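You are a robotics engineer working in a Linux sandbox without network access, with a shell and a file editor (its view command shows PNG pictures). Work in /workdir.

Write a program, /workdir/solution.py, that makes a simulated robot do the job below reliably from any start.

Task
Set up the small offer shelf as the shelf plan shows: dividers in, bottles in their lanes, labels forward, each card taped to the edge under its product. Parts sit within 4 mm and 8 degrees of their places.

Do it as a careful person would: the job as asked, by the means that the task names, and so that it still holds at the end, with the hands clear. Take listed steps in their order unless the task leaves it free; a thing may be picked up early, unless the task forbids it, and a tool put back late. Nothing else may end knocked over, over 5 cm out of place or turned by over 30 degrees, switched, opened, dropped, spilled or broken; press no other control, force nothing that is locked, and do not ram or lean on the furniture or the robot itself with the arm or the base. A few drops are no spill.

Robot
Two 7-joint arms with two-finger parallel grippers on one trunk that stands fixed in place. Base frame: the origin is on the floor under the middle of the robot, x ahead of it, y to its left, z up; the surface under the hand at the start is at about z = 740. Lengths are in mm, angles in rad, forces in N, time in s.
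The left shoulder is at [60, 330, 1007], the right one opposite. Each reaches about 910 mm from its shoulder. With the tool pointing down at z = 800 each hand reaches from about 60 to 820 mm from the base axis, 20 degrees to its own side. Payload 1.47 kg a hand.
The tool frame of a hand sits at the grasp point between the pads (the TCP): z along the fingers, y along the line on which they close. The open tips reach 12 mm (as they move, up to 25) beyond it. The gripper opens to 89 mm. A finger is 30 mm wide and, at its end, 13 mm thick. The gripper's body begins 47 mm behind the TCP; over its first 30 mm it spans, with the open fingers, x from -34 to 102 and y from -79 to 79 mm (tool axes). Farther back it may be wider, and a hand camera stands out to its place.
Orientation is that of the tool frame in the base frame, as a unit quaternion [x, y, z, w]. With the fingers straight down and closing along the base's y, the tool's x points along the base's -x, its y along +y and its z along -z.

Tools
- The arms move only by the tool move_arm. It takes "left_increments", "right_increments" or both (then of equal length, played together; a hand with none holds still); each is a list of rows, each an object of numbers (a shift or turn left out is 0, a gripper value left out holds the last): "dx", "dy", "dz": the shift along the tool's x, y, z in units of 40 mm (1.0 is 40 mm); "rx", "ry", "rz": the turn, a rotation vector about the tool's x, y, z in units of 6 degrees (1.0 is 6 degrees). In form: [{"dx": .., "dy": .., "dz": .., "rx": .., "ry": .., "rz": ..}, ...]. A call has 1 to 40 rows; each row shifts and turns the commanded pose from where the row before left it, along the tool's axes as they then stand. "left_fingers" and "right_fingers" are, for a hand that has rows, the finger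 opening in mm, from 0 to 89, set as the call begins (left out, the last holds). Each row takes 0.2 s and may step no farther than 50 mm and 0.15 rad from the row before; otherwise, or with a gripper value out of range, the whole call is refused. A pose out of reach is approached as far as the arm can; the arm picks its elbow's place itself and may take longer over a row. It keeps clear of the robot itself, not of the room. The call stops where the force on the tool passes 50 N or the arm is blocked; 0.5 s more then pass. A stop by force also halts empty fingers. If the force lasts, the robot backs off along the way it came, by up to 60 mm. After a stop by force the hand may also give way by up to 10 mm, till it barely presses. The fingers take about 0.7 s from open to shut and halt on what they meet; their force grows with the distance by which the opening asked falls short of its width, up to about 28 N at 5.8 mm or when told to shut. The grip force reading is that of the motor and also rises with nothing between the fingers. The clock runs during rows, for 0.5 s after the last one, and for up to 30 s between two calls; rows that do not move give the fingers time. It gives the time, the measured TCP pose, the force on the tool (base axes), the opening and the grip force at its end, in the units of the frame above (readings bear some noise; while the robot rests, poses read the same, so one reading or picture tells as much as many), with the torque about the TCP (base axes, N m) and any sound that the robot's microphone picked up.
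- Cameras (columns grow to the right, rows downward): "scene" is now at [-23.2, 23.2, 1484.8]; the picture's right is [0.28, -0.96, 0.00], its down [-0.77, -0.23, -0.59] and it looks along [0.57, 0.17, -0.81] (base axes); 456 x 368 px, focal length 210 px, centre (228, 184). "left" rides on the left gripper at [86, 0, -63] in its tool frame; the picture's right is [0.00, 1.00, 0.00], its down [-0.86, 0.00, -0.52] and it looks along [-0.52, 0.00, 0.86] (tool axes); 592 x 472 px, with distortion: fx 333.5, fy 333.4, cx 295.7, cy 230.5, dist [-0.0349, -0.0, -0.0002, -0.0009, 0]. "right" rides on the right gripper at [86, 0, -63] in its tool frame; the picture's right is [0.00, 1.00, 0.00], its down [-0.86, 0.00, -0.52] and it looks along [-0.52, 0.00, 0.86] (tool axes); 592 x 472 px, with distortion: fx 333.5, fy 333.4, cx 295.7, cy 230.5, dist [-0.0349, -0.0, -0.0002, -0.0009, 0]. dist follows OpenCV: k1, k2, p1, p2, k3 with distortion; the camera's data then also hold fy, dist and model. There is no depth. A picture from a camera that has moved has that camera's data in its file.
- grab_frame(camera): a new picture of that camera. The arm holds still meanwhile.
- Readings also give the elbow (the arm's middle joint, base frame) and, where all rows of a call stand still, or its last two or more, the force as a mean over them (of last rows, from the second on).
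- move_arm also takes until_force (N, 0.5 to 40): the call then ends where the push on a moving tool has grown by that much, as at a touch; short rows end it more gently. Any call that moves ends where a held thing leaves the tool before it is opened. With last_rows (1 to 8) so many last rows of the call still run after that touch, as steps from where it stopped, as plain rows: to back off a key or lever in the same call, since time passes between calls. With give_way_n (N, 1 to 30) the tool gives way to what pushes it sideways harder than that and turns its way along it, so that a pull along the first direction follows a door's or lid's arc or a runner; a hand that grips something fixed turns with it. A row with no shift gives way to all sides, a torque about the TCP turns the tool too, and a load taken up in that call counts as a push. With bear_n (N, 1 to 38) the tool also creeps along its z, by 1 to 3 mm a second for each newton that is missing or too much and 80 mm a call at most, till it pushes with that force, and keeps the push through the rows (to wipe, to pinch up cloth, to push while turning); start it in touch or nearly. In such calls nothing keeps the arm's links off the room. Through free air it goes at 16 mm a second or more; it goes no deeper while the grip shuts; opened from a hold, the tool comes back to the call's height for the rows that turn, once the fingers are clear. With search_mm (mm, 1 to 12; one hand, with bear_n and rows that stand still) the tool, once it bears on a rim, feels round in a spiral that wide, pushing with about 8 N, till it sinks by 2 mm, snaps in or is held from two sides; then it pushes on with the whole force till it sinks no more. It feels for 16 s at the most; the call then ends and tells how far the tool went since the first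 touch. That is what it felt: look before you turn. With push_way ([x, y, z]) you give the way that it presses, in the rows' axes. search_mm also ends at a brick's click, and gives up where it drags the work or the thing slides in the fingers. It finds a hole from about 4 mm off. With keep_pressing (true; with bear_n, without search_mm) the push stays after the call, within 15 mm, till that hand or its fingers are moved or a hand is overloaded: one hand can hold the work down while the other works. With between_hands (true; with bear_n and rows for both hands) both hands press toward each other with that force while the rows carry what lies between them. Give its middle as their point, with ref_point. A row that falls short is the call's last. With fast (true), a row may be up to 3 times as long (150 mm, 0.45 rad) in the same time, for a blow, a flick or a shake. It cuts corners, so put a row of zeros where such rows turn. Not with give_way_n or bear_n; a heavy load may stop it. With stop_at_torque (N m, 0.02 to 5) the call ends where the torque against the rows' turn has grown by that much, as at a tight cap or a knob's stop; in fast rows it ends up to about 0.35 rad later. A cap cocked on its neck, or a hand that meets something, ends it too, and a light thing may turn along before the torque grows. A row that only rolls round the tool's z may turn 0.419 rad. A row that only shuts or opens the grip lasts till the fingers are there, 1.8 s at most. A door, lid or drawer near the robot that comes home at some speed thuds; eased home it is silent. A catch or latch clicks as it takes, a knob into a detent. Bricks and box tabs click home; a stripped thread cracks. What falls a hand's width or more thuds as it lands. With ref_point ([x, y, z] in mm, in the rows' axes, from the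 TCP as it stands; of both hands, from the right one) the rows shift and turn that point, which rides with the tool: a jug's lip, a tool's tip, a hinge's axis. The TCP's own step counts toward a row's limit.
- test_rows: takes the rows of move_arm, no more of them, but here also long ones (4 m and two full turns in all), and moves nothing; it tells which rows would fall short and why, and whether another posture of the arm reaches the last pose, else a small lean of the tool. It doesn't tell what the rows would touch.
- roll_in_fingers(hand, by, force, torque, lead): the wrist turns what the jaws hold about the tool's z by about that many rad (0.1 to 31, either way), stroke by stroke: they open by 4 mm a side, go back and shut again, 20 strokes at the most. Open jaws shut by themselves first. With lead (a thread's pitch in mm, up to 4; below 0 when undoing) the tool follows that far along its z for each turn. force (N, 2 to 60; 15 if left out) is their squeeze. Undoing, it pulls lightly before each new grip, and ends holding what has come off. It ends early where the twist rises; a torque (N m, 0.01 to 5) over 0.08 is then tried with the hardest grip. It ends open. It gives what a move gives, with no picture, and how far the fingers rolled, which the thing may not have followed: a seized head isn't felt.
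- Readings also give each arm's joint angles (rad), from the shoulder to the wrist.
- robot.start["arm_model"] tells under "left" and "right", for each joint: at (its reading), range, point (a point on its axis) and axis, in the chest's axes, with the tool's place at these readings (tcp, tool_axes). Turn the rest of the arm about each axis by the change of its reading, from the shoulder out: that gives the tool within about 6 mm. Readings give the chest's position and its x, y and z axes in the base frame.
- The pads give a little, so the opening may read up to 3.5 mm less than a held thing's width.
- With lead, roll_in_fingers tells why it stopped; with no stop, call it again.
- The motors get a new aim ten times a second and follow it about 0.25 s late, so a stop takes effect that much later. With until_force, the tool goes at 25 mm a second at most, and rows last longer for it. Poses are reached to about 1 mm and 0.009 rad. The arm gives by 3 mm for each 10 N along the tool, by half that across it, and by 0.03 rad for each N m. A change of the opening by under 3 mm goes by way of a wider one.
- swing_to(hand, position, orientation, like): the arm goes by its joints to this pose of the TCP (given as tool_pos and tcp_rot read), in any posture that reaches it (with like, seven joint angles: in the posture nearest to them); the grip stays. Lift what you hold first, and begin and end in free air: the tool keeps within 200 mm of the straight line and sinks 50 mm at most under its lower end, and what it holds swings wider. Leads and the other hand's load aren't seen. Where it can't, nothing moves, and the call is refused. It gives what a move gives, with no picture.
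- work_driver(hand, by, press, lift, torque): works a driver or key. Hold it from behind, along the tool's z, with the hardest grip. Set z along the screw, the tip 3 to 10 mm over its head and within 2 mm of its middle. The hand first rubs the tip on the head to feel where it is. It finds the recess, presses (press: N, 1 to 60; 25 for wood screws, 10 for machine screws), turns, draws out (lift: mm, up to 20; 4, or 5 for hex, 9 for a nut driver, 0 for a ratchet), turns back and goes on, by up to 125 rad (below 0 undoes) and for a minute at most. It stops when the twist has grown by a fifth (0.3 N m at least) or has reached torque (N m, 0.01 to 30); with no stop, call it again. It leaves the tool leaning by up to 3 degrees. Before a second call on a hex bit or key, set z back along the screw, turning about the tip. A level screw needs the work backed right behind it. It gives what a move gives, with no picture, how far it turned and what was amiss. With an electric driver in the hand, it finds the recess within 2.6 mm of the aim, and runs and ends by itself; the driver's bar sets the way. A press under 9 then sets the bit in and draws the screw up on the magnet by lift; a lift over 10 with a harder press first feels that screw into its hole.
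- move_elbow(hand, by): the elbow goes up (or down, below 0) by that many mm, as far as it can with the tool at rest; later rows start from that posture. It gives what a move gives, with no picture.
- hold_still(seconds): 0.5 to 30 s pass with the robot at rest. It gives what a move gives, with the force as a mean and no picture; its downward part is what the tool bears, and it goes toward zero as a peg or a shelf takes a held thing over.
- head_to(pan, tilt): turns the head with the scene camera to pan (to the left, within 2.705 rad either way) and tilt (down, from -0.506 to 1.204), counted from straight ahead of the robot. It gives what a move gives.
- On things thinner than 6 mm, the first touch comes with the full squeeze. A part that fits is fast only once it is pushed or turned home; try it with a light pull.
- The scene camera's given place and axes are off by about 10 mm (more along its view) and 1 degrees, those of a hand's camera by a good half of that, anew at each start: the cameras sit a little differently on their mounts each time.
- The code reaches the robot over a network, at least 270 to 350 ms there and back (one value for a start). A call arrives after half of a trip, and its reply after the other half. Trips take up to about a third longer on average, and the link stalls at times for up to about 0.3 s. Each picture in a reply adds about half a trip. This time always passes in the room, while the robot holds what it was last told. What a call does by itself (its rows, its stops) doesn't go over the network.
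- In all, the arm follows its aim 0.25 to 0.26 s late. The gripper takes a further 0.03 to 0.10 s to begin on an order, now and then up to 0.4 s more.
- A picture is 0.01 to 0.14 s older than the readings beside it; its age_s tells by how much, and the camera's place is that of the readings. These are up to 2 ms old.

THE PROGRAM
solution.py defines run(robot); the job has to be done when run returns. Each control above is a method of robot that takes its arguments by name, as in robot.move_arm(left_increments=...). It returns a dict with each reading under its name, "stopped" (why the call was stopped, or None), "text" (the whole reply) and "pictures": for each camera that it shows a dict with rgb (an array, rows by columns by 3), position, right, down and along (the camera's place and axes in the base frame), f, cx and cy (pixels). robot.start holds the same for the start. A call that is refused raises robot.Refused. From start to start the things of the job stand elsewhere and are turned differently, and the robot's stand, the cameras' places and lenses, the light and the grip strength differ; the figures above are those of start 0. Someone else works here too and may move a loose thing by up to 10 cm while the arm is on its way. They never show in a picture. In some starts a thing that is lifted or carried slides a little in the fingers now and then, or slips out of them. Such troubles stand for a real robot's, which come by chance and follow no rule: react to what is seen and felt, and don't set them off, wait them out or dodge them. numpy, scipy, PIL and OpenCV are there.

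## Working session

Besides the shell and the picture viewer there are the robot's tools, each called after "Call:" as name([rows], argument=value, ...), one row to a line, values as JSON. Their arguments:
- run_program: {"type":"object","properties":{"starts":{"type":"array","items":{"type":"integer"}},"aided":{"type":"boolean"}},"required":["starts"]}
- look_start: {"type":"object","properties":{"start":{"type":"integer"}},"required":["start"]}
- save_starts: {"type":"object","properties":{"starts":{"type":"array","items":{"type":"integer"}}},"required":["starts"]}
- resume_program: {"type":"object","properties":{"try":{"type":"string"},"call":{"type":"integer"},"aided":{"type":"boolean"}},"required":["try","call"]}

Start 0 reads:
clock: 0.0
left_tool_pos: [333.7, 205.0, 1125.3]
left_tcp_rot: [0.0, 1.0, 0.0, 0.0]
left_contact_force: [1.1, 0.7, -0.4]
left_torque: [0.04, -0.02, 0.01]
left_width: 89.0
left_gripper_force: 0.1
left_joint angles: [1.038, -0.641, -0.389, 2.096, -0.229, 1.648, -2.438]
left_elbow: [8.3, 455.5, 1271.0]
right_tool_pos: [460.3, -45.8, 1113.0]
right_tcp_rot: [0.0, 1.0, 0.0, 0.0]
right_contact_force: [1.4, 0.6, -0.5]
right_torque: [-0.02, 0.0, -0.03]
right_width: 88.8
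right_gripper_force: 0.0
right_joint angles: [0.408, 0.059, 0.218, 1.553, -0.014, 1.529, -2.513]
right_elbow: [117.8, -290.0, 1298.2]
chest position: [-0.1, -0.2, 1006.8]
chest axes: [[1.0, 0.0, 0.0], [0.0, 1.0, 0.0], [0.0, 0.0, 1.0]]
head pan, tilt: [0.286, 0.941]
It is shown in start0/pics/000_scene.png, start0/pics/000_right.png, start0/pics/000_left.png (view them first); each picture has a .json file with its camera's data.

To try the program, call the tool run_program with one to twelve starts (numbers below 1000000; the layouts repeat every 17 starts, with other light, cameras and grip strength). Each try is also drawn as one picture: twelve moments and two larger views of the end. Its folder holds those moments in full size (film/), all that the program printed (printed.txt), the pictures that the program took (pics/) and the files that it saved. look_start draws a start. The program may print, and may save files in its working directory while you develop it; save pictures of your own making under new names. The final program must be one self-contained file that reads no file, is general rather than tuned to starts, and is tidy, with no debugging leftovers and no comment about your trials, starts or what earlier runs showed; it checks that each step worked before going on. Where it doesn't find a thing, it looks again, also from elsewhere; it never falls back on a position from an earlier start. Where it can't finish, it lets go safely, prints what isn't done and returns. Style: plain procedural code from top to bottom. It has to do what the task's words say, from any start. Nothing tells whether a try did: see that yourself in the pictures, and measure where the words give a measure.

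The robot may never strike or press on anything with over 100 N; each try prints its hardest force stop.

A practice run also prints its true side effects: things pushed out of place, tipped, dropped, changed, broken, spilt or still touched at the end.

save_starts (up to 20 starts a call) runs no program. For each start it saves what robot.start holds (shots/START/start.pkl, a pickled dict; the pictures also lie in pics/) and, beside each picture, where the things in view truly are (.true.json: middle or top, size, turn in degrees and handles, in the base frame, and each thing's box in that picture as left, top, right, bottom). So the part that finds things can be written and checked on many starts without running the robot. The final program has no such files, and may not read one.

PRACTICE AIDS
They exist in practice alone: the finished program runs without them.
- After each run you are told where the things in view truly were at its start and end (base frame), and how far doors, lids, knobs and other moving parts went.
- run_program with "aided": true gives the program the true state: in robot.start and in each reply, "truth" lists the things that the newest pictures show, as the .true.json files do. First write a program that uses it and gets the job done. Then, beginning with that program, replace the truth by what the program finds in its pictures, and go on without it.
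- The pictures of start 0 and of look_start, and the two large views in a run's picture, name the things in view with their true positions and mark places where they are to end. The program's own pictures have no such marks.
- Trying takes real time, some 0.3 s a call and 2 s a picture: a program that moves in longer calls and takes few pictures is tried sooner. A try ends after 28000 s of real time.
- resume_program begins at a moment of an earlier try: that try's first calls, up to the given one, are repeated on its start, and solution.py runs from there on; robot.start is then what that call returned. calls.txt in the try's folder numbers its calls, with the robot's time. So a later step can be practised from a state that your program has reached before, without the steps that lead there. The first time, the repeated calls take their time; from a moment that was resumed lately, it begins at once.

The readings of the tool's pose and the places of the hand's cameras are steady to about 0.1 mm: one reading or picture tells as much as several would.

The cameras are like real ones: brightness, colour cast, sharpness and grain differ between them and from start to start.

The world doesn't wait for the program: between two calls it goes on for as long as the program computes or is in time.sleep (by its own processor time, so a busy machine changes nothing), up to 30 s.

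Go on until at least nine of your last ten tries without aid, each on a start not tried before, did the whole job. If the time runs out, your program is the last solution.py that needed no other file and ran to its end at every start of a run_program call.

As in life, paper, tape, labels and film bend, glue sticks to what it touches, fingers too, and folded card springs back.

```bash
cd /workdir; ls -laR . | head -50; cat start0/pics/*.json | head -200; nproc; free -g; python3 -c "import cv2, scipy, numpy; print(cv2.__version__, scipy.__version__, numpy.__version__)"
```

```text
.:
total 16
drwxr-xr-x  4 agent agent 4096 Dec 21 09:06 .
drwxr-xr-x 22 root  root  4096 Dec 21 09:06 ..
drwxr-xr-x  2 agent agent 4096 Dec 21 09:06 pics
drwxr-xr-x  3 agent agent 4096 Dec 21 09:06 start0

./pics:
total 8
drwxr-xr-x 2 agent agent 4096 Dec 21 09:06 .
drwxr-xr-x 4 agent agent 4096 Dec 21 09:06 ..

./start0:
total 12
drwxr-xr-x 3 agent agent 4096 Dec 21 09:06 .
drwxr-xr-x 4 agent agent 4096 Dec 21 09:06 ..
drwxr-xr-x 2 agent agent 4096 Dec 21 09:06 pics

./start0/pics:
total 924
drwxr-xr-x 2 agent agent   4096 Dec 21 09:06 .
drwxr-xr-x 3 agent agent   4096 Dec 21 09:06 ..
-rw-r--r-- 1 agent agent    273 Jan  1  1970 000_left.json
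-rw-r--r-- 1 agent agent 357415 Jan  1  1970 000_left.png
-rw-r--r-- 1 agent agent    272 Jan  1  1970 000_right.json
-rw-r--r-- 1 agent agent 320039 Jan  1  1970 000_right.png
-rw-r--r-- 1 agent agent    194 Jan  1  1970 000_scene.json
-rw-r--r-- 1 agent agent 241524 Jan  1  1970 000_scene.png
{"position": [248.0, 204.7, 1188.2], "right": [-0.0001, 1.0, -0.0007], "down": [0.8557, 0.0004, 0.5174], "along": [0.5174, -0.0005, -0.8557], "f": 333.5, "cx": 295.7, "cy": 230.5, "fy": 333.4, "dist": [-0.0349, -0.0, -0.0002, -0.0009, 0], "model": "radial", "age_s": 0.039}{"position": [374.7, -45.8, 1175.7], "right": [0.0002, 1.0, -0.0014], "down": [0.8556, 0.0005, 0.5177], "along": [0.5177, -0.0013, -0.8556], "f": 333.5, "cx": 295.7, "cy": 230.5, "fy": 333.4, "dist": [-0.0349, -0.0, -0.0002, -0.0009, 0], "model": "radial", "age_s": 0.022}{"position": [-23.2, 23.2, 1484.8], "right": [0.2824, -0.9593, 0.0], "down": [-0.7749, -0.2281, -0.5894], "along": [0.5654, 0.1665, -0.8078], "f": 210.1, "cx": 228.0, "cy": 184.0, "age_s": 0.05}2
               total        used        free      shared  buff/cache   available
Mem:               3           0           3           0           0           3
Swap:              0           0           0
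4.12.0 1.16.1 2.3.5
```

View /workdir/start0/pics/000_scene.png

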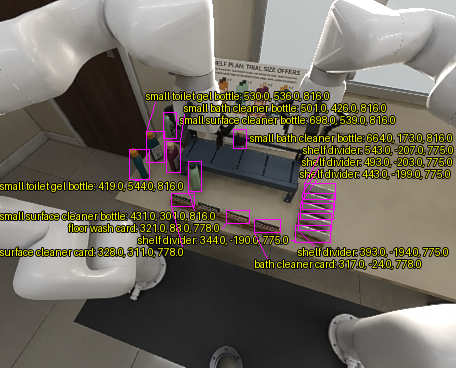

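View /workdir/start0/pics/000_right.png

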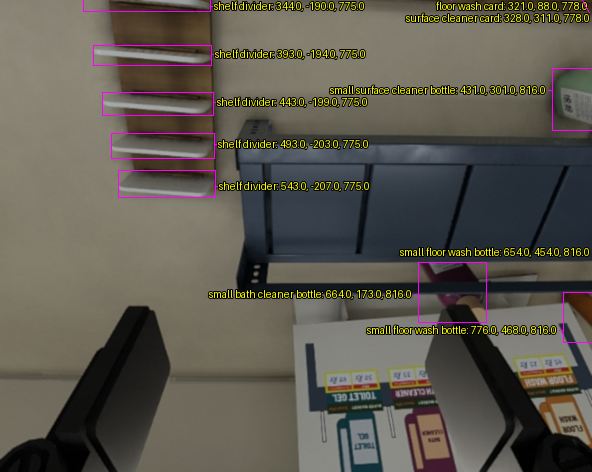

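View /workdir/start0/pics/000_left.png

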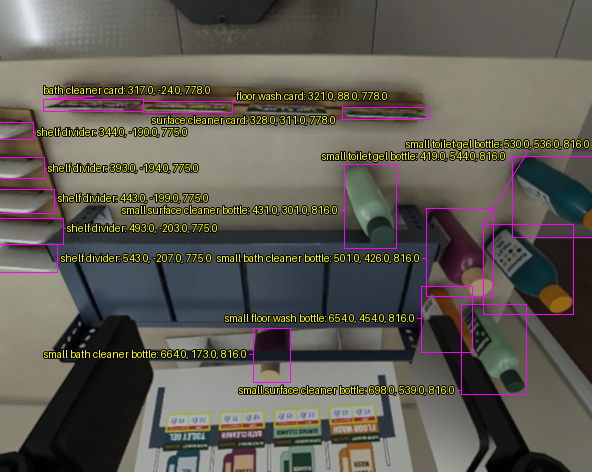

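Call:
save_starts(starts=[0,1,2,3,4,5,6,7,8,9,10,11,12,13,14,15,16])

```text
shots/0: start.pkl, pics/000_scene.true.json, pics/000_right.true.json, pics/000_left.true.json
shots/1: start.pkl, pics/000_scene.true.json, pics/000_right.true.json, pics/000_left.true.json
shots/2: start.pkl, pics/000_scene.true.json, pics/000_right.true.json, pics/000_left.true.json
shots/3: start.pkl, pics/000_scene.true.json, pics/000_right.true.json, pics/000_left.true.json
shots/4: start.pkl, pics/000_scene.true.json, pics/000_right.true.json, pics/000_left.true.json
shots/5: start.pkl, pics/000_scene.true.json, pics/000_right.true.json, pics/000_left.true.json
shots/6: start.pkl, pics/000_scene.true.json, pics/000_right.true.json, pics/000_left.true.json
shots/7: start.pkl, pics/000_scene.true.json, pics/000_right.true.json, pics/000_left.true.json
shots/8: start.pkl, pics/000_scene.true.json, pics/000_right.true.json, pics/000_left.true.json
shots/9: start.pkl, pics/000_scene.true.json, pics/000_right.true.json, pics/000_left.true.json
shots/10: start.pkl, pics/000_scene.true.json, pics/000_right.true.json, pics/000_left.true.json
shots/11: start.pkl, pics/000_scene.true.json, pics/000_right.true.json, pics/000_left.true.json
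shots/12: start.pkl, pics/000_scene.true.json, pics/000_right.true.json, pics/000_left.true.json
shots/13: start.pkl, pics/000_scene.true.json, pics/000_right.true.json, pics/000_left.true.json
shots/14: start.pkl, pics/000_scene.true.json, pics/000_right.true.json, pics/000_left.true.json
shots/15: start.pkl, pics/000_scene.true.json, pics/000_right.true.json, pics/000_left.true.json
shots/16: start.pkl, pics/000_scene.true.json, pics/000_right.true.json, pics/000_left.true.json
```

Call:
look_start(start=1)

```text
clock: 0.0
left_tool_pos: [421.5, 190.9, 1063.0]
left_tcp_rot: [0.0, 1.0, 0.0, 0.0]
left_contact_force: [0.3, -0.3, 0.3]
left_torque: [-0.02, 0.02, -0.03]
left_width: 88.9
left_gripper_force: 0.0
left_joint angles: [0.674, -0.323, -0.258, 2.082, -0.082, 1.374, -2.697]
left_elbow: [31.5, 370.6, 1299.4]
right_tool_pos: [341.6, -191.4, 1127.1]
right_tcp_rot: [0.0, 1.0, 0.0, 0.0]
right_contact_force: [0.0, 0.1, -0.2]
right_torque: [-0.01, -0.03, -0.01]
right_width: 88.9
right_gripper_force: 0.0
right_joint angles: [1.122, -0.607, -0.436, 2.061, -0.244, 1.642, -2.403]
right_elbow: [22.3, -455.1, 1277.1]
chest position: [-0.1, -0.1, 1007.1]
chest axes: [[1.0, 0.0004, 0.0], [-0.0004, 1.0, 0.0], [0.0, 0.0, 1.0]]
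head pan, tilt: [0.005, 0.939]
pictures: runs/002_start1/pics/000_scene.png, runs/002_start1/pics/000_right.png, runs/002_start1/pics/000_left.png
```

```bash
cd /workdir; ls -R shots/0 runs; cat shots/0/pics/000_scene.true.json; echo; python3 -c "
import pickle
d=pickle.load(open('shots/0/start.pkl','rb'))
for k,v in d.items():
    if k=='pictures':
        for c,p in v.items(): print(c,{a:(b.shape if hasattr(b,'shape') else b) for a,b in p.items()})
    else: print(k,repr(v))
"
```

```text
runs:
002_start1

runs/002_start1:
pics

runs/002_start1/pics:
000_left.json
000_left.png
000_right.json
000_right.png
000_scene.json
000_scene.png

shots/0:
pics
start.pkl

shots/0/pics:
000_left.json
000_left.png
000_left.true.json
000_right.json
000_right.png
000_right.true.json
000_scene.json
000_scene.png
000_scene.true.json
{"time_s": 0.0, "things": [{"name": "shelf divider", "centre": [344.0, -190.0, 775.0], "size": [5.0, 111.0, 55.0], "yaw": -5.0, "tilt": 0, "foot_top_z": [748.0, 803.0], "box": [295, 225, 330, 242]}, {"name": "shelf divider", "centre": [393.0, -194.0, 775.0], "size": [5.0, 111.0, 55.0], "yaw": -5.0, "tilt": 0, "foot_top_z": [748.0, 803.0], "box": [298, 213, 331, 230]}, {"name": "shelf divider", "centre": [443.0, -199.0, 775.0], "size": [5.0, 111.0, 55.0], "yaw": -5.0, "tilt": 0, "foot_top_z": [748.0, 803.0], "box": [300, 203, 333, 219]}, {"name": "shelf divider", "centre": [493.0, -203.0, 775.0], "size": [5.0, 111.0, 55.0], "yaw": -5.0, "tilt": 0, "foot_top_z": [748.0, 803.0], "box": [302, 193, 334, 209]}, {"name": "shelf divider", "centre": [543.0, -207.0, 775.0], "size": [5.0, 111.0, 55.0], "yaw": -5.0, "tilt": 0, "foot_top_z": [748.0, 803.0], "box": [304, 183, 335, 199]}, {"name": "small floor wash bottle", "centre": [776.0, 468.0, 816.0], "size": [54.0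, 36.0, 153.0], "yaw": -133.0, "tilt": 0, "foot_top_z": [740.0, 893.0]}, {"name": "small floor wash bottle", "centre": [654.0, 454.0, 816.0], "size": [54.0, 36.0, 153.0], "yaw": 163.0, "tilt": 0, "foot_top_z": [740.0, 893.0]}, {"name": "small surface cleaner bottle", "centre": [698.0, 539.0, 816.0], "size": [54.0, 37.0, 153.0], "yaw": -15.0, "tilt": 0, "foot_top_z": [740.0, 893.0], "box": [163, 112, 176, 138]}, {"name": "small surface cleaner bottle", "centre": [431.0, 301.0, 816.0], "size": [54.0, 37.0, 153.0], "yaw": -151.0, "tilt": 0, "foot_top_z": [740.0, 893.0], "box": [188, 161, 201, 191]}, {"name": "small bath cleaner bottle", "centre": [664.0, 173.0, 816.0], "size": [54.0, 37.0, 153.0], "yaw": 113.0, "tilt": 0, "foot_top_z": [740.0, 893.0], "box": [233, 129, 246, 148]}, {"name": "small bath cleaner bottle", "centre": [501.0, 426.0, 816.0], "size": [54.0, 37.0, 153.0], "yaw": 168.0, "tilt": 0, "foot_top_z": [740.0, 893.0], "box": [166, 141, 180, 172]}, {"name": "small toilet gel bottle", "centre": [419.0, 544.0, 816.0], "size": [54.0, 36.0, 153.0], "yaw": 44.0, "tilt": 0, "foot_top_z": [740.0, 893.0], "box": [129, 149, 149, 179]}, {"name": "small toilet gel bottle", "centre": [530.0, 536.0, 816.0], "size": [54.0, 36.0, 153.0], "yaw": -27.0, "tilt": 0, "foot_top_z": [740.0, 893.0], "box": [146, 131, 164, 162]}, {"name": "floor wash card", "centre": [321.0, 88.0, 778.0], "size": [90.0, 64.0, 1.0], "yaw": -92.0, "tilt": 91, "foot_top_z": [746.0, 810.0], "box": [226, 210, 249, 223]}, {"name": "surface cleaner card", "centre": [328.0, 311.0, 778.0], "size": [90.0, 64.0, 1.0], "yaw": -92.0, "tilt": 91, "foot_top_z": [746.0, 810.0], "box": [171, 193, 194, 206]}, {"name": "bath cleaner card", "centre": [317.0, -24.0, 778.0], "size": [90.0, 64.0, 1.0], "yaw": -92.0, "tilt":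 91, "foot_top_z": [746.0, 810.0], "box": [254, 219, 280, 232]}]}
stopped None
text 'clock: 0.0\nleft_tool_pos: [333.7, 205.0, 1125.3]\nleft_tcp_rot: [0.0, 1.0, 0.0, 0.0]\nleft_contact_force: [1.1, 0.7, -0.4]\nleft_torque: [0.04, -0.02, 0.01]\nleft_width: 89.0\nleft_gripper_force: 0.1\nleft_joint angles: [1.038, -0.641, -0.389, 2.096, -0.229, 1.648, -2.438]\nleft_elbow: [8.3, 455.5, 1271.0]\nright_tool_pos: [460.3, -45.8, 1113.0]\nright_tcp_rot: [0.0, 1.0, 0.0, 0.0]\nright_contact_force: [1.4, 0.6, -0.5]\nright_torque: [-0.02, 0.0, -0.03]\nright_width: 88.8\nright_gripper_force: 0.0\nright_joint angles: [0.408, 0.059, 0.218, 1.553, -0.014, 1.529, -2.513]\nright_elbow: [117.8, -290.0, 1298.2]\nchest position: [-0.1, -0.2, 1006.8]\nchest axes: [[1.0, 0.0, 0.0], [0.0, 1.0, 0.0], [0.0, 0.0, 1.0]]\nhead pan, tilt: [0.286, 0.941]'
clock 0.0
left_tool_pos [333.7, 205.0, 1125.3]
left_tcp_rot [0.0, 1.0, 0.0, 0.0]
left_contact_force [1.1, 0.7, -0.4]
left_torque [0.04, -0.02, 0.01]
left_width 89.0
left_gripper_force 0.1
left_joint angles [1.038, -0.641, -0.389, 2.096, -0.229, 1.648, -2.438]
left_elbow [8.3, 455.5, 1271.0]
right_tool_pos [460.3, -45.8, 1113.0]
right_tcp_rot [0.0, 1.0, 0.0, 0.0]
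right_contact_force [1.4, 0.6, -0.5]
right_torque [-0.02, 0.0, -0.03]
right_width 88.8
right_gripper_force 0.0
right_joint angles [0.408, 0.059, 0.218, 1.553, -0.014, 1.529, -2.513]
right_elbow [117.8, -290.0, 1298.2]
chest position [-0.1, -0.2, 1006.8]
chest axes [[1.0, 0.0, 0.0], [0.0, 1.0, 0.0], [0.0, 0.0, 1.0]]
head pan, tilt [0.286, 0.941]
scene {'position': (3,), 'right': (3,), 'down': (3,), 'along': (3,), 'f': 210.1, 'cx': 228.0, 'cy': 184.0, 'age_s': 0.05, 'rgb': (368, 456, 3)}
right {'position': (3,), 'right': (3,), 'down': (3,), 'along': (3,), 'f': 333.5, 'cx': 295.7, 'cy': 230.5, 'fy': 333.4, 'dist': (5,), 'model': 'radial', 'age_s': 0.022, 'rgb': (472, 592, 3)}
left {'position': (3,), 'right': (3,), 'down': (3,), 'along': (3,), 'f': 333.5, 'cx': 295.7, 'cy': 230.5, 'fy': 333.4, 'dist': (5,), 'model': 'radial', 'age_s': 0.039, 'rgb': (472, 592, 3)}
arm_model {'left': {'at': [1.0383, -0.63984, -0.38973, 2.09631, -0.22951, 1.64672, -2.4391], 'range': [[-3.05433, 3.05433], [-2.02458, 2.05949], [-3.05433, 3.05433], [-0.05236, 3.15905], [-3.05433, 3.05433], [-1.65806, 3.10669], [-3.05433, 3.05433]], 'point': [[60.0, 330.0, 0.0], [60.0, 330.0, 0.0], [-28.8, 480.7, 235.0], [8.1, 457.3, 264.0], [275.9, 253.8, 365.1], [275.9, 253.8, 365.1], [333.8, 204.7, 268.1]], 'axis': [[0.0, 0.0, -1.0], [0.8615, 0.5078, 0.0], [0.3032, -0.5144, -0.8022], [0.6422, 0.7322, -0.2269], [-0.7611, 0.6442, -0.0754], [0.646, 0.7633, 0.0], [0.0004, -0.0003, 1.0]], 'slides': [False, False, False, False, False, False, False], 'tcp': [333.8, 204.8, 118.3], 'tool_axes': [[-1.0, -0.0002, 0.0004], [-0.0002, 1.0, 0.0003], [-0.0004, 0.0003, -1.0]]}, 'right': {'at': [0.40876, 0.06021, 0.21869, 1.55369, -0.01344, 1.52943, -2.51397], 'range': [[-3.05433, 3.05433], [-2.02458, 2.05949], [-3.05433, 3.05433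], [-0.05236, 3.15905], [-3.05433, 3.05433], [-1.65806, 3.10669], [-3.05433, 3.05433]], 'point': [[60.0, -330.0, 0.0], [60.0, -330.0, 0.0], [76.2, -323.0, 292.5], [118.6, -292.2, 289.4], [398.8, -90.2, 352.6], [398.8, -90.2, 352.6], [460.3, -45.6, 255.6]], 'axis': [[0.0, 0.0, 1.0], [-0.3974, 0.9176, 0.0], [0.0551, 0.0239, 0.9982], [-0.5867, 0.8097, 0.013], [0.8087, 0.5867, -0.0416], [-0.5872, 0.8094, -0.0004], [0.0001, -0.0004, -1.0]], 'slides': [False, False, False, False, False, False, False], 'tcp': [460.3, -45.7, 105.8], 'tool_axes': [[-1.0, -0.0001, -0.0001], [-0.0001, 1.0, -0.0004], [0.0001, -0.0004, -1.0]]}}
```

View /workdir/runs/002_start1/pics/000_scene.png

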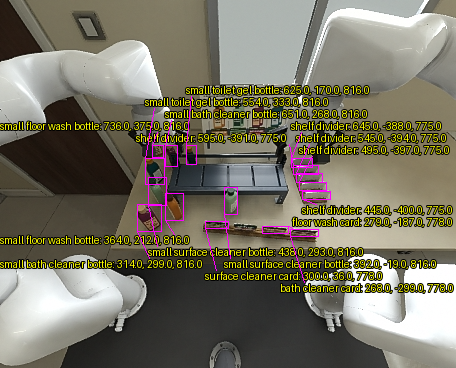

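```bash
cd /workdir; cat > /workdir/t_truth.py <<'E'
import json,glob,pickle
import numpy as np
for s in range(17):
    seen={}
    for c in ('scene','left','right'):
        d=json.load(open(f'shots/{s}/pics/000_{c}.true.json'))
        for t in d['things']:
            seen[(t['name'],tuple(t['centre']))]=t
    st=pickle.load(open(f'shots/{s}/start.pkl','rb'))
    print('---',s,st['left_tool_pos'],st['right_tool_pos'],st['head pan, tilt'],st['chest position'], [k for k in d if k!='things'])
    for k,t in sorted(seen.items()):
        print('  ',t['name'].replace('small ','').replace(' bottle','_B'),[int(x) for x in t['centre']],int(t['yaw']),t['tilt'],end=';')
    print()
E
python3 t_truth.py | cut -c1-1200 | head -60
python3 - <<'E'
import pickle,cv2,numpy as np
ims=[]
for s in range(17):
    d=pickle.load(open(f'/workdir/shots/{s}/start.pkl','rb'))
    ims.append(d['pictures']['scene']['rgb'][:,:,::-1])
ims.append(ims[0]*0)
for k in range(2):
    m=np.vstack([np.hstack(ims[9*k+3*i:9*k+3*i+3]) for i in range(3)])
    cv2.imwrite(f'/workdir/pics/scene_m{k}.png',m)
E
```

```text
--- 0 [333.7, 205.0, 1125.3] [460.3, -45.8, 1113.0] [0.286, 0.941] [-0.1, -0.2, 1006.8] ['time_s']
   bath cleaner card [317, -24, 778] -92 91;   floor wash card [321, 88, 778] -92 91;   shelf divider [344, -190, 775] -5 0;   shelf divider [393, -194, 775] -5 0;   shelf divider [443, -199, 775] -5 0;   shelf divider [493, -203, 775] -5 0;   shelf divider [543, -207, 775] -5 0;   bath cleaner_B [501, 426, 816] 168 0;   bath cleaner_B [664, 173, 816] 113 0;   floor wash_B [654, 454, 816] 163 0;   floor wash_B [776, 468, 816] -133 0;   surface cleaner_B [431, 301, 816] -151 0;   surface cleaner_B [698, 539, 816] -15 0;   toilet gel_B [419, 544, 816] 44 0;   toilet gel_B [530, 536, 816] -27 0;   surface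 cleaner card [328, 311, 778] -92 91;
--- 1 [421.5, 190.9, 1063.0] [341.6, -191.4, 1127.1] [0.005, 0.939] [-0.1, -0.1, 1007.1] ['time_s']
   bath cleaner card [268, -299, 778] -95 91;   floor wash card [279, -187, 778] -95 91;   shelf divider [445, -400, 775] 4 0;   shelf divider [495, -397, 775] 4 0;   shelf divider [545, -394, 775] 4 0;   shelf divider [595, -391, 775] 4 0;   shelf divider [645, -388, 775] 4 0;   bath cleaner_B [314, 299, 816] -54 0;   bath cleaner_B [651, 268, 816] -141 0;   floor wash_B [364, 212, 816] -143 0;   floor wash_B [736, 375, 816] -62 0;   surface cleaner_B [392, -19, 816] 139 0;   surface cleaner_B [438, 293, 816] 36 0;   toilet gel_B [554, 333, 816] 147 0;   toilet gel_B [625, 170, 816] 23 0;   surface cleaner card [300, 36, 778] -95 91;
--- 2 [318.3, 36.6, 1139.0] [387.5, -253.0, 1068.3] [-0.223, 0.901] [-0.1, -0.0, 1006.9] ['time_s']
   bath cleaner card [393, -344, 778] -87 91;   floor wash card [386, -233, 778] -87 91;   shelf divider [465, -544, 775] 8 0;   shelf divider [515, -537, 775] 8 0;   shelf divider [564, -529, 775] 8 0;   shelf divider [614, -522, 775] 8 0;   shelf divider [663, -515, 775] 8 0;   bath cleaner_B [464, 23, 816] 129 0;   bath cleaner_B [576, 221, 816] -170 0;   floor wash_B [675, 231, 816] -88 0;   floor wash_B [837, 144, 816] -13 0;   surface cleaner_B [583, 155, 816] 153 0;   surface cleaner_B [750, 122, 816] -58 0;   toilet gel_B [398, 113, 816] 144 0;   toilet gel_B [427, 190, 816] -91 0;   surface cleaner card [373, -9, 778] -87 91;
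--- 3 [395.0, 241.4, 1113.7] [370.7, -126.4, 1103.8] [0.194, 0.935] [-0.0, -0.1, 1007.0] ['time_s']
   bath cleaner card [269, -90, 778] -88 91;   floor wash card [266, 22, 778] -88 91;   shelf divider [424, -273, 775] -9 0;   shelf divider [473, -280, 775] -9 0;   shelf divider [523, -288, 775] -9 0;   shelf divider [572, -296, 775] -9 0;   shelf divider [622, -304, 775] -9 0;   bath cleaner_B [386, 388, 816] 94 0;   bath cleaner_B [477, 413, 816] 66 0;   floor wash_B [622, 160, 816] 12 0;   floor wash_B [785, 373, 816] -17 0;   surface cleaner_B [550, 475, 816] -66 0;   surface cleaner_B [656, 320, 816] -124 0;   toilet gel_B [328, 472, 816] -12 0;   toilet gel_B [363, 219, 816] 46 0;   surface cleaner card [260, 246, 778] -88 91;
--- 4 [367.1, 136.8, 1102.7] [347.7, -179.9, 1108.5] [0.035, 0.841] [0.0, -0.1, 1007.0] ['time_s']
   bath cleaner card [451, -173, 778] -91 91;   floor wash card [454, -61, 778] -91 91;   shelf divider [508, -390, 775] 5 0;   shelf divider [558, -385, 775] 5 0;   shelf divider [607, -380, 775] 5 0;   shelf divider [657, -376, 775] 5 0;   shelf divider [707, -371, 775] 5 0;   bath cleaner_B [511, 330, 816] 108 0;   bath cleaner_B [539, 104, 816] -28 0;   floor wash_B [547, 408, 816] 169 0;   floor wash_B [584, 305, 816] -96 0;   surface cleaner_B [798, 199, 816] 13 0;   surface cleaner_B [881, 236, 816] -125 0;   toilet gel_B [427, 313, 816] 35 0;   toilet gel_B [870, 351, 816] -64 0;   surface cleaner card [460, 163, 778] -91 91;
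--- 5 [382.9, 80.9, 1133.1] [405.6, -222.6, 1062.1] [-0.019, 0.951] [0.2, -0.0, 1007.0] ['time_s']
   bath cleaner card [266, -236, 778] -90 91;   floor wash card [267, -124, 778] -90 91;   shelf divider [328, -411, 775] -15 0;   shelf divider [377, -424, 775] -15 0;   shelf divider [425, -438, 775] -15 0;   shelf divider [473, -451, 775] -15 0;   shelf divider [521, -464, 775] -15 0;   bath cleaner_B [275, 257, 816] 102 0;   bath cleaner_B [662, 231, 816] 18 0;   floor wash_B [355, -15, 816] -104 0;   floor wash_B [370, 228, 816] -5 0;   surface cleaner_B [472, 280, 816] 130 0;   surface cleaner_B [618, -52, 816] -111 0;   toilet gel_B [324, 334, 816] 8 0;   toilet gel_B [528, 355, 816] -15 0;   surface cleaner card [268, 100, 778] -90 91;
--- 6 [351.8, 172.4, 1116.5] [420.6, -193.6, 1063.5] [0.042, 0.909] [-0.0, 0.0, 1007.2] ['time_s']
   bath cleaner card [339, -230, 778] -89 91;   floor wash card [338, -118, 778] -89 91;   shelf divider [470, -372, 775] 17 0;   shelf divider [518, -357, 775] 17 0;   shelf divider [566, -343, 775] 17 0;   shelf divider [614, -328, 775] 17 0;   shelf divider [661, -313, 775] 17 0;   bath cleaner_B [429, 170, 816] 153 0;   bath cleaner_B [654, 346, 816] -110 0;   floor wash_B [451, -108, 816] -91 0;   floor wash_B [791, 323, 816] 40 0;   surface cleaner_B [326, 389, 816] 67 0;   surface cleaner_B [652, 54, 816] 14 0;   toilet gel_B [419, 291, 816] 139 0;   toilet gel_B [499, 322, 816] -112 0;   surface cleaner card [335, 106, 778] -89 91;
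--- 7 [378.1, 101.9, 1128.0] [339.9, -194.2, 1161.8] [0.026, 0.888] [0.0, -0.0, 1007.1] ['time_s']
   bath cleaner card [382, -283, 778] -93 91;   floor wash card [388, -171, 778] -93 91;   shelf divider [495, -382, 775] -11 0;   shelf divider [544, -391, 775] -11 0;   shelf divider [593, -401, 775] -11 0;   shelf divider [642, -411, 775] -11 0;   shelf divider [691, -420, 775] -11 0;   bath cleaner_B [441, 258, 816] -101 0;   bath cleaner_B [820, 235, 816] 81 0;   floor wash_B [466, 37, 816] 112 0;   floor wash_B [590, 255, 816] 31 0;   surface cleaner_B [479, 340, 816] -50 0;   surface cleaner_B [709, -21, 816] -36 0;   toilet gel_B [366, 229, 816] -122 0;   toilet gel_B [484, 120, 816] 91 0;   surface cleaner card [400, 53, 778] -93 91;
--- 8 [400.3, 541.4, 1067.9] [388.4, -251.0, 1102.2] [-0.192, 0.799] [-0.0, 0.0, 1007.2] ['time_s']
   bath cleaner card [456, -334, 778] -98 91;   floor wash card [471, -223, 778] -98 91;   shelf divider [490, -492, 775] -3 0;   shelf divider [540, -495, 775] -3 0;   shelf divider [590, -498, 775] -3 0;   shelf divider [640, -501, 775] -3 0;   shelf divider [690, -504, 775] -3 0;   bath cleaner_B [698, 72, 817] -25 1;   bath cleaner_B [845, 171, 816] -166 0;   floor wash_B [577, 263, 816] -180 0;   floor wash_B [600, 194, 816] 87 0;   surface cleaner_B [402, 251, 816] -80 0;   surface cleaner_B [721, 300, 816] 26 0;   toilet gel_B [461, 116, 816] 158 0;   toilet gel_B [694, 220, 816] -85 0;   surface cleaner card [502, -1, 778] -98 91;
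--- 9 [369.1, 130.8, 1122.6] [361.6, -150.6, 1158.1] [0.08, 0.948] [-0.0, -0.0, 1007.1] ['time_s']
   bath cleaner card [263, -83, 778] -91 91;   floor wash card [265, 29, 778] -91 91;   shelf divider [375, -354, 775] -13 0;   shelf divider [423, -365, 775] -13 0;   shelf divider [472, -376, 775] -13 0;   shelf divider [521, -387, 775] -13 0;   shelf divider [570, -399, 775] -13 0;   bath cleaner_B [319, 390, 816] -142 0;   bath cleaner_B [685, 260, 816] 11 0;   floor wash_B [502, 329, 816] 158 0;   floor wash_B [611, 116, 816] -55 0;   surface cleaner_B [396, 90, 816] -123 0;   surface cleaner_B [578, 359, 816] -77 0;   toilet gel_B [362, 220, 816] -161 0;   toilet gel_B [401, 331, 816] -155 0;   surface cleaner card [269, 253, 778] -91 91;
--- 10 [319.5, 25.5, 1162.6] [345.4, -307.8, 1152.1] [-0.169, 0.93] [0.0, 0.2, 1007.0] ['time_s']
   bath cleaner card [319, -333, 778] -92 91;   floor wash card [323, -221, 778] -92 91;   shelf divider [368, -472, 775] -22 0;   shelf divider [414, -491, 775] -22 0;   shelf divider [460, -510, 775] -22 0;   shelf divider [507, -528, 775] -22 0;   shelf divider [553, -547, 775] -22 0;   bath cleaner_B [482, 174, 816] -70 0;   bath cleaner_B [772, 232, 816] -139 0;   floor wash_B [356, 236, 816] 76 0;   floor wash_B [542, 258, 816] -162 0;   surface cleaner_B [581, 164, 816] -107 0;   surface cleaner_B [667, 58, 816] -72 0;   toilet gel_B [360, 130, 816] -179 0;   toilet gel_B [408, -40, 816] 114 0;   surface cleaner card [332, 3, 778] -92 91;
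--- 11 [382.2, 260.9, 1082.5] [386.4, -64.4, 1077.3] [0.241, 0.946] [0.0, -0.1, 1006.9] ['time_s']
   bath cleaner card [298, -189, 778] -94 91;   floor wash card [305, -77, 778] -94 91;   shelf divider [469, -191, 775] -34 0;   shelf divider [510, -219, 775] -34 0;   shelf divider [552, -247, 775] -34 0;   shelf divider [594, -274, 775] -34 0;   shelf divider [635, -302, 775] -34 0;   bath cleaner_B [377, 253, 816] 119 0;   bath cleaner_B [380, 376, 816] 162 0;   floor wash_B [583, 383, 816] 178 0;   floor wash_B [625, 90, 816] -123 0;   surface cleaner_B [285, 446, 816] 103 0;   surface cleaner_B [404, 464, 816] 48 0;   toilet gel_B [510, 421, 816] -105 0;   toilet gel_B [629, 449, 816] -138 0;   surface cleaner card [319, 146, 778] -94 91;
--- 12 [364.9, 142.0, 1134.7] [338.6, -196.8, 1132.3] [0.079, 0.911] [0.1, 0.0, 1006.9] ['time_s']
   bath cleaner card [319, -185, 778] -93 91;   floor wash card [325, -74, 778] -93 91;   shelf divider [372, -362, 775] 8 0;   shelf divider [421, -355, 775] 8 0;   shelf divider [471, -348, 775] 8 0;   shelf divider [520, -341, 775] 8 0;   shelf divider [570, -334, 775] 8 0;   bath cleaner_B [311, 412, 816] 141 0;   bath cleaner_B [313, 296, 816] 138 0;   floor wash_B [395, 113, 816] -91 0;   floor wash_B [639, -14, 816] -166 0;   surface cleaner_B [493, 271, 816] 13 0;   surface cleaner_B [670, 266, 816] -129 0;   toilet gel_B [436, 375, 816] -28 0;   toilet gel_B [603, 374, 816] 106 0;   surface cleaner card [337, 150, 778] -93 91;
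--- 13 [352.6, 170.8, 1129.2] [381.9, -86.3, 1141.4] [0.127, 0.935] [-0.1, 0.0, 1006.8] ['time_s']
   bath cleaner card [289, -80, 778] -89 91;   floor wash card [287, 32, 778] -89 91;   shelf divider [294, -216, 775] -32 0;   shelf divider [336, -242, 775] -32 0;   shelf divider [379, -269, 775] -32 0;   shelf divider [421, -295, 775] -32 0;   shelf divider [464, -322, 775] -32 0;   bath cleaner_B [385, 211, 816] 176 0;   bath cleaner_B [439, 418, 816] 40 0;   floor wash_B [589, 208, 817] 98 0;   floor wash_B [661, 444, 816] -141 0;   surface cleaner_B [340, 369, 816] 94 0;   surface cleaner_B [559, 412, 816] -91 0;   toilet gel_B [270, 368, 816] 134 0;   toilet gel_B [675, 287, 816] -162 0;   surface cleaner card [281, 256, 778] -89 91;
--- 14 [382.8, 82.9, 1153.2] [377.6, -267.1, 1063.9] [-0.169, 0.918] [-0.0, 0.1, 1006.9] ['time_s']
   bath cleaner card [339, -300, 778] -94 91;   floor wash card [347, -188, 778] -94 91;   shelf divider [494, -513, 775] 11 0;   shelf divider [543, -503, 775] 11 0;   shelf divider [592, -493, 775] 11 0;   shelf divider [641, -483, 775] 11 0;   shelf divider [690, -473, 775] 11 0;   bath cleaner_B [430, 155, 816] -80 0;   bath cleaner_B [433, 72, 816] -58 0;   floor wash_B [427, 249, 816] -23 0;   floor wash_B [549, 212, 816] 169 0;   surface cleaner_B [620, 279, 816] 0 0;   surface cleaner_B [678, 92, 816] 78 0;   toilet gel_B [443, -97, 816] -13 0;   toilet gel_B [684, 253, 816] 93 0;   surface cleaner card [363, 35, 778] -94 91;
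--- 15 [352.0, 171.5, 1098.4] [357.9, -158.8, 1108.4] [-0.028, 0.922] [-0.0, 0.2, 1007.2] ['time_s']
   bath cleaner card [363, -180, 778] -93 91;   floor wash card [369, -68, 778] -93 91;   shelf divider [425, -432, 775] 22 0;   shelf divider [471, -413, 775] 22 0;   shelf divider [517, -394, 775] 22 0;   shelf divider [564, -375, 775] 22 0;   shelf divider [610, -356, 775] 22 0;   bath cleaner_B [444, 321, 816] -163 0;   bath cleaner_B [725, 236, 816] 168 0;   floor wash_B [458, 427, 816] 176 0;   floor wash_B [475, 93, 816] 49 0;   surface cleaner_B [343, 274, 816] 53 0;   surface cleaner_B [380, 405, 816] -22 0;   toilet gel_B [532, 342, 816] -146 0;   toilet gel_B [671, 392, 816] 46 0;   surface cleaner card [380, 155, 778] -93 91;
--- 16 [390.9, 247.8, 1105.0] [386.5, -562.2, 1091.0] [0.175, 0.888] [0.0, -0.0, 1007.0] ['time_s']
   bath cleaner card [361, -108, 778] -96 91;   floor wash card [373, 4, 778] -96 91;   shelf divider [582, -267, 775] -1 0;   shelf divider [632, -267, 775] -1 0;   shelf divider [682, -268, 775] -1 0;   shelf divider [732, -268, 775] -1 0;   shelf divider [782, -269, 775] -1 0;   bath cleaner_B [701, 340, 816] -151 0;   bath cleaner_B [714, 216, 816] -115 0;   floor wash_B [417, 369, 816] 96 0;   floor wash_B [769, 500, 816] 158 0;   surface cleaner_B [493, 218, 816] 84 0;   surface cleaner_B [811, 415, 816] 53 0;   toilet gel_B [454, 447, 816] 109 0;   toilet gel_B [551, 406, 816] -3 0;   surface cleaner card [396, 227, 778] -96 91;
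```

View /workdir/pics/scene_m0.png

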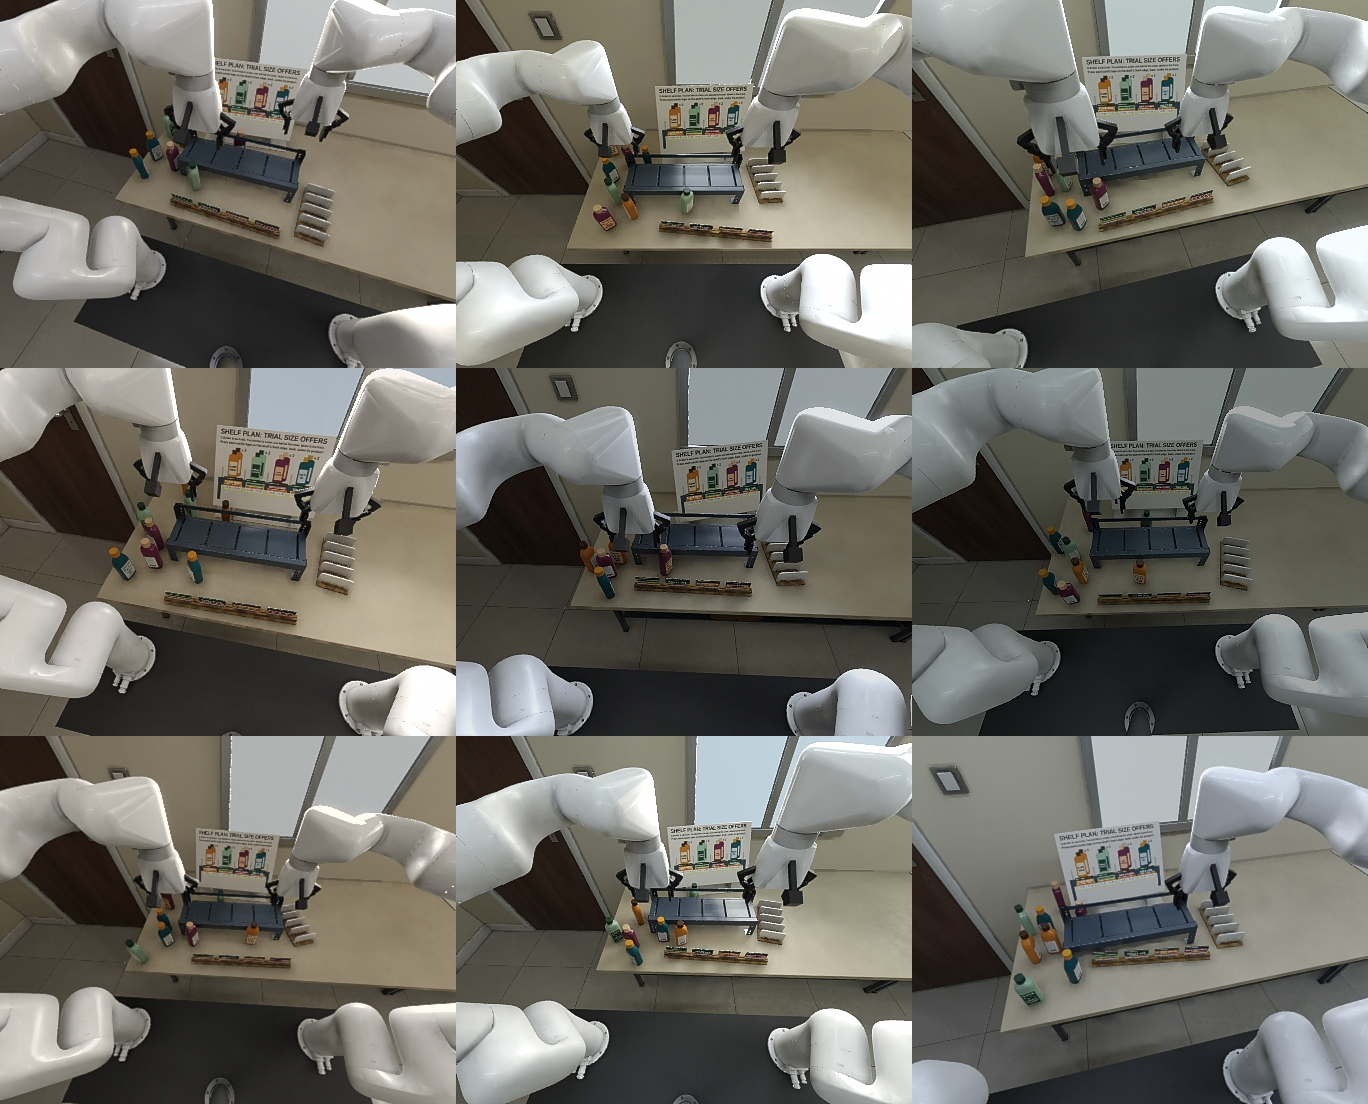

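```bash
mkdir -p /workdir/dev && cd /workdir && cat > dev/base0.py <<'E'
import numpy as np, cv2, pickle, os
from scipy.spatial.transform import Rotation as Rot
np.set_printoptions(precision=1, suppress=True, linewidth=160)
S={}
def unit(v):
    v=np.asarray(v,float); return v/np.linalg.norm(v)
def frame(z,x):
    z=unit(z); x=np.asarray(x,float); x=unit(x-z*(x@z)); return np.column_stack([x,np.cross(z,x),z])
def note(r):
    S['r']=r; return r
def pose(h):
    r=S['r']; return np.array(r[h+'_tool_pos'],float), Rot.from_quat(r[h+'_tcp_rot']).as_matrix()
def rows_to(p0,R0,p1,R1,step=40,turn=0.14,n=None):
    rv=Rot.from_matrix(R0.T@R1).as_rotvec()
    if n is None: n=max(1,int(np.ceil(max(np.linalg.norm(p1-p0)/step,np.linalg.norm(rv)/turn))))
    rows=[];R=R0
    for i in range(n):
        d=R.T@(p1-p0)/n/40; w=rv/n/np.radians(6)
        rows.append(dict(dx=d[0],dy=d[1],dz=d[2],rx=w[0],ry=w[1],rz=w[2]))
        R=R@Rot.from_rotvec(rv/n).as_matrix()
    return [{k:float(v) for k,v in r.items()} for r in rows]
def go(robot,h,p,R=None,fingers=None,step=40,n=None,quiet=False,**kw):
    p0,R0=pose(h); R=R0 if R is None else R; p=np.array(p,float)
    rows=rows_to(p0,R0,p,R,step,n=n)
    while rows:
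        a={h+'_increments':rows[:40]}; rows=rows[40:]
        if fingers is not None: a[h+'_fingers']=fingers
        r=note(robot.move_arm(**a,**kw))
    p1,R1=pose(h)
    if not quiet: print(h,'go',p,'err',p1-p,'rot',round(np.degrees(Rot.from_matrix(R.T@R1).magnitude()),1),'F',r[h+'_contact_force'],'w',r[h+'_width'],r['stopped'],list(r['pictures']),'t',r['clock'])
    return r
def swing(robot,h,p,R,like=None):
    a={} if like is None else dict(like=[float(x) for x in like])
    try:
        r=note(robot.swing_to(hand=h,position=[float(x) for x in p],orientation=[float(x) for x in Rot.from_matrix(R).as_quat()],**a))
    except robot.Refused as e:
        print('refused',p,e); return None
    print(h,'swing',np.array(p),'err',pose(h)[0]-p,r[h+'_joint angles'],r['stopped'],'t',r['clock'])
    return r
CAM=np.array([86.,0,-63]); AL=unit([-0.5175,0,0.8557]); DN=unit([-0.8557,0,-0.5175])
def cam_pose(c,target,down):
    z=unit(np.array(target,float)-c); d=np.array(down,float); d=unit(d-z*(d@z)); r=np.cross(d,z)
    R=np.column_stack([r,d,z])@np.column_stack([[0,1,0],DN,AL]).T
    return np.array(c,float)-R@CAM,R
def snap(robot,cam,name):
    r=robot.grab_frame(camera=cam); pic=r['pictures'][cam]
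    cv2.imwrite(name+'.png',pic['rgb'][:,:,::-1]); pickle.dump(r,open(name+'.pkl','wb'))
    return pic
E
cat > dev/x1.py <<'E'
def run(robot):
    note(robot.start); print(os.getcwd(), list(robot.start.keys()))
    print(robot.start.get('truth'))
    # right hand away
    r=go(robot,'right',[400,-300,1113])
    print(r['text'])
    print(list(r.keys()))
    Rd=frame([0,0,-1],[1,0,0])
    p,R=cam_pose(np.array([480,150,1150.]),[760,150,950],[0,0,-1])
    print(p,R)
    swing(robot,'left',[400,205,1125],Rd)
    p,R=cam_pose(np.array([470,150,1080.]),[760,150,950],[0,0,1])
    print(p,R)
    swing(robot,'left',p,R)
    snap(robot,'left','plan')
    for i,(c,t,d) in enumerate([([520,150,1100],[540,150,800],[1,0,0]),([200,150,950],[330,150,780],[1,0,0]),([220,300,900],[330,310,780],[1,0,0]),([330,100,980],[520,150,800],[1,0,0])]):
        p,R=cam_pose(np.array(c,float),t,d)
        print(p)
        if swing(robot,'left',p,R): snap(robot,'left','v%d'%i)
E
cat dev/base0.py dev/x1.py > solution.py
```

```text
(no output)
```

Call:
run_program(starts=[0], aided=true)

```text
start 0: the program ran to its end; ended at 22 s after 12 calls; force stops 0; side effects: none; picture: runs/003_start0/film.png
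truly, at the start (base frame, mm): shelf divider middle [344.0, -190.0, 775.0], turned -5.0 degrees; shelf divider middle [393.0, -194.0, 775.0], turned -5.0 degrees; shelf divider middle [443.0, -199.0, 775.0], turned -5.0 degrees; shelf divider middle [493.0, -203.0, 775.0], turned -5.0 degrees; shelf divider middle [543.0, -207.0, 775.0], turned -5.0 degrees; small floor wash bottle middle [776.0, 468.0, 816.0], turned -133.0 degrees; small floor wash bottle middle [654.0, 454.0, 816.0], turned 163.0 degrees; small surface cleaner bottle middle [698.0, 539.0, 816.0], turned -15.0 degrees; small surface cleaner bottle middle [431.0, 301.0, 816.0], turned -151.0 degrees; small bath cleaner bottle middle [664.0, 173.0, 816.0], turned 113.0 degrees; small bath cleaner bottle middle [501.0, 426.0, 816.0], turned 168.0 degrees; small toilet gel bottle middle [419.0, 544.0, 816.0], turned 44.0 degrees; small toilet gel bottle middle [530.0, 536.0, 816.0], turned -27.0 degrees; floor wash card middle [321.0, 88.0, 778.0], turned -92.0 degrees; surface cleaner card middle [328.0, 311.0, 778.0], turned -92.0 degrees; bath cleaner card middle [317.0, -24.0, 778.0], turned -92.0 degrees
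truly, at the end (base frame, mm): shelf divider middle [344.0, -190.0, 775.0], turned -5.0 degrees; shelf divider middle [393.0, -194.0, 775.0], turned -5.0 degrees; shelf divider middle [443.0, -199.0, 775.0], turned -5.0 degrees; shelf divider middle [493.0, -203.0, 775.0], turned -5.0 degrees; shelf divider middle [543.0, -207.0, 775.0], turned -5.0 degrees; small floor wash bottle middle [776.0, 468.0, 816.0], turned -133.0 degrees; small floor wash bottle middle [654.0, 454.0, 816.0], turned 163.0 degrees; small surface cleaner bottle middle [698.0, 539.0, 816.0], turned -15.0 degrees; small surface cleaner bottle middle [431.0, 301.0, 816.0], turned -151.0 degrees; small bath cleaner bottle middle [664.0, 173.0, 816.0], turned 113.0 degrees; small bath cleaner bottle middle [501.0, 426.0, 816.0], turned 168.0 degrees; small toilet gel bottle middle [419.0, 544.0, 816.0], turned 44.0 degrees; small toilet gel bottle middle [530.0, 536.0, 816.0], turned -27.0 degrees; floor wash card middle [321.0, 88.0, 778.0], turned -92.0 degrees; surface cleaner card middle [328.0, 311.0, 778.0], turned -92.0 degrees; bath cleaner card middle [317.0, -24.0, 778.0], turned -92.0 degrees
, 1.0], 'yaw': -92.0, 'tilt': 91, 'foot_top_z': [746.0, 810.0]}, {'name': 'bath cleaner card', 'centre': [317.0, -24.0, 778.0], 'size': [90.0, 64.0, 1.0], 'yaw': -92.0, 'tilt': 91, 'foot_top_z': [746.0, 810.0]}]
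right go [ 400. -300. 1113.] err [-1.  -0.4 -0.4] rot 0.2 F [-0.1, -1.1, 0.4] w 88.8 None [] t 2.4
clock: 2.4
left_tool_pos: [333.8, 205.1, 1125.2]
left_tcp_rot: [0.0, 1.0, 0.0, 0.0]
left_contact_force: [-0.6, -0.2, 0.2]
left_torque: [0.01, 0.0, -0.04]
left_width: 89.0
left_gripper_force: 0.1
left_joint angles: [1.038, -0.641, -0.391, 2.096, -0.229, 1.646, -2.438]
left_elbow: [8.3, 455.5, 1271.0]
right_tool_pos: [399.0, -300.4, 1112.6]
right_tcp_rot: [-0.001, 1.0, 0.001, 0.0]
right_contact_force: [-0.1, -1.1, 0.4]
right_torque: [0.01, -0.01, -0.01]
right_width: 88.8
right_gripper_force: 0.1
right_joint angles: [0.223, -0.456, -0.101, 2.056, -0.042, 1.538, -3.011]
right_elbow: [-16.0, -351.9, 1294.4]
right joints allow a turn about the tool's z of: [6.283, -0.175]
chest position: [-0.1, -0.2, 1006.8]
chest axes: [[1.0, 0.0, 0.0], [0.0, 1.0, 0.0], [0.0, 0.0, 1.0]]
head pan, tilt: [0.286, 0.941]
['stopped', 'text', 'clock', 'left_tool_pos', 'left_tcp_rot', 'left_contact_force', 'left_torque', 'left_width', 'left_gripper_force', 'left_joint angles', 'left_elbow', 'right_tool_pos', 'right_tcp_rot', 'right_contact_force', 'right_torque', 'right_width', 'right_gripper_force', 'right_joint angles', 'right_elbow', "right joints allow a turn about the tool's z of", 'chest position', 'chest axes', 'head pan, tilt', 'truth', 'pictures']
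[ 536.3  150.  1059.4] [[ 0.1  0.   1. ]
 [ 0.  -1.   0. ]
 [ 1.   0.  -0.1]]
left swing [ 400  205 1125] err [-0.4  0.3  0. ] [-0.988, -0.744, 0.84, 1.918, 0.536, 1.744, -0.197] None t 6.0
[ 576.6  150.  1077.1] [[-0.8  0.   0.6]
 [ 0.   1.   0. ]
 [-0.6  0.  -0.8]]
left swing [ 576.6  150.  1077.1] err [-0.4 -0.7 -0.5] [0.894, -0.171, -0.468, 2.108, -0.504, 0.679, -2.421] None t 9.5
[ 567.4  150.  1004.5]
left swing [ 567.4  150.  1004.5] err [-0.2  0.1 -0.5] [-0.112, 0.85, 0.852, 0.878, -0.347, 2.023, -2.574] None t 12.8
[292.3 150.  896.7]
left swing [292.3 150.  896.7] err [-0.4  0.  -0.1] [0.862, -0.611, -0.159, 2.81, -0.22, 0.867, -2.278] None t 16.6
[316.6 303.7 855.1]
left swing [316.6 303.7 855.1] err [ 0.1 -0.5 -0.3] [0.606, -0.852, -0.55, 3.032, -0.731, 0.834, -2.475] None t 19.0
[428.9 110.6 941.7]
left swing [428.9 110.6 941.7] err [-0.6 -1.1  0.1] [0.946, -0.119, -0.232, 2.276, -0.466, 1.019, -2.204] None t 21.6
```

```bash
cd /workdir; ls -R runs/003_start0 | head -60; cat runs/003_start0/calls.txt; head -c 600 runs/003_start0/printed.txt; python3 - <<'E'
import cv2,numpy as np
d='/workdir/runs/003_start0/'
im=cv2.imread(d+'plan.png')[::-1,::-1]
cv2.imwrite('/workdir/pics/a.png',cv2.resize(im,None,fx=2,fy=2,interpolation=cv2.INTER_CUBIC))
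ims=[cv2.imread(d+'v%d.png'%i)[::-1,::-1] for i in range(4)]
cv2.imwrite('/workdir/pics/b.png',np.vstack([np.hstack(ims[:2]),np.hstack(ims[2:])]))
E
```

```text
runs/003_start0:
calls.txt
film
film.png
pics
plan.pkl
plan.png
printed.txt
solution.py
v0.pkl
v0.png
v1.pkl
v1.png
v2.pkl
v2.png
v3.pkl
v3.png

runs/003_start0/film:
00_0s.png
01_0s.png
02_6s.png
03_6s.png
04_6s.png
05_13s.png
06_13s.png
07_19s.png
08_19s.png
09_19s.png
10_22s.png
11_22s.png

runs/003_start0/pics:
000_left.json
000_left.png
000_right.json
000_right.png
000_scene.json
000_scene.png
005_left.json
005_left.png
008_left.json
008_left.png
010_left.json
010_left.png
013_left.json
013_left.png
015_left.json
015_left.png
1 2.4 s move_arm
2 6.0 s swing_to
3 9.5 s swing_to
4 9.9 s grab_frame
5 12.8 s swing_to
6 13.1 s grab_frame
7 16.6 s swing_to
8 17.1 s grab_frame
9 19.0 s swing_to
10 19.5 s grab_frame
11 21.6 s swing_to
12 22.0 s grab_frame
/workdir/runs/003_start0 ['stopped', 'text', 'clock', 'left_tool_pos', 'left_tcp_rot', 'left_contact_force', 'left_torque', 'left_width', 'left_gripper_force', 'left_joint angles', 'left_elbow', 'right_tool_pos', 'right_tcp_rot', 'right_contact_force', 'right_torque', 'right_width', 'right_gripper_force', 'right_joint angles', 'right_elbow', 'chest position', 'chest axes', 'head pan, tilt', 'truth', 'pictures', 'arm_model']
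[{'name': 'shelf divider', 'centre': [344.0, -190.0, 775.0], 'size': [5.0, 111.0, 55.0], 'yaw': -5.0, 'tilt': 0, 'foot_top_z': [748.0, 803.0]}, {'name': 'shelf divider', 'c
```

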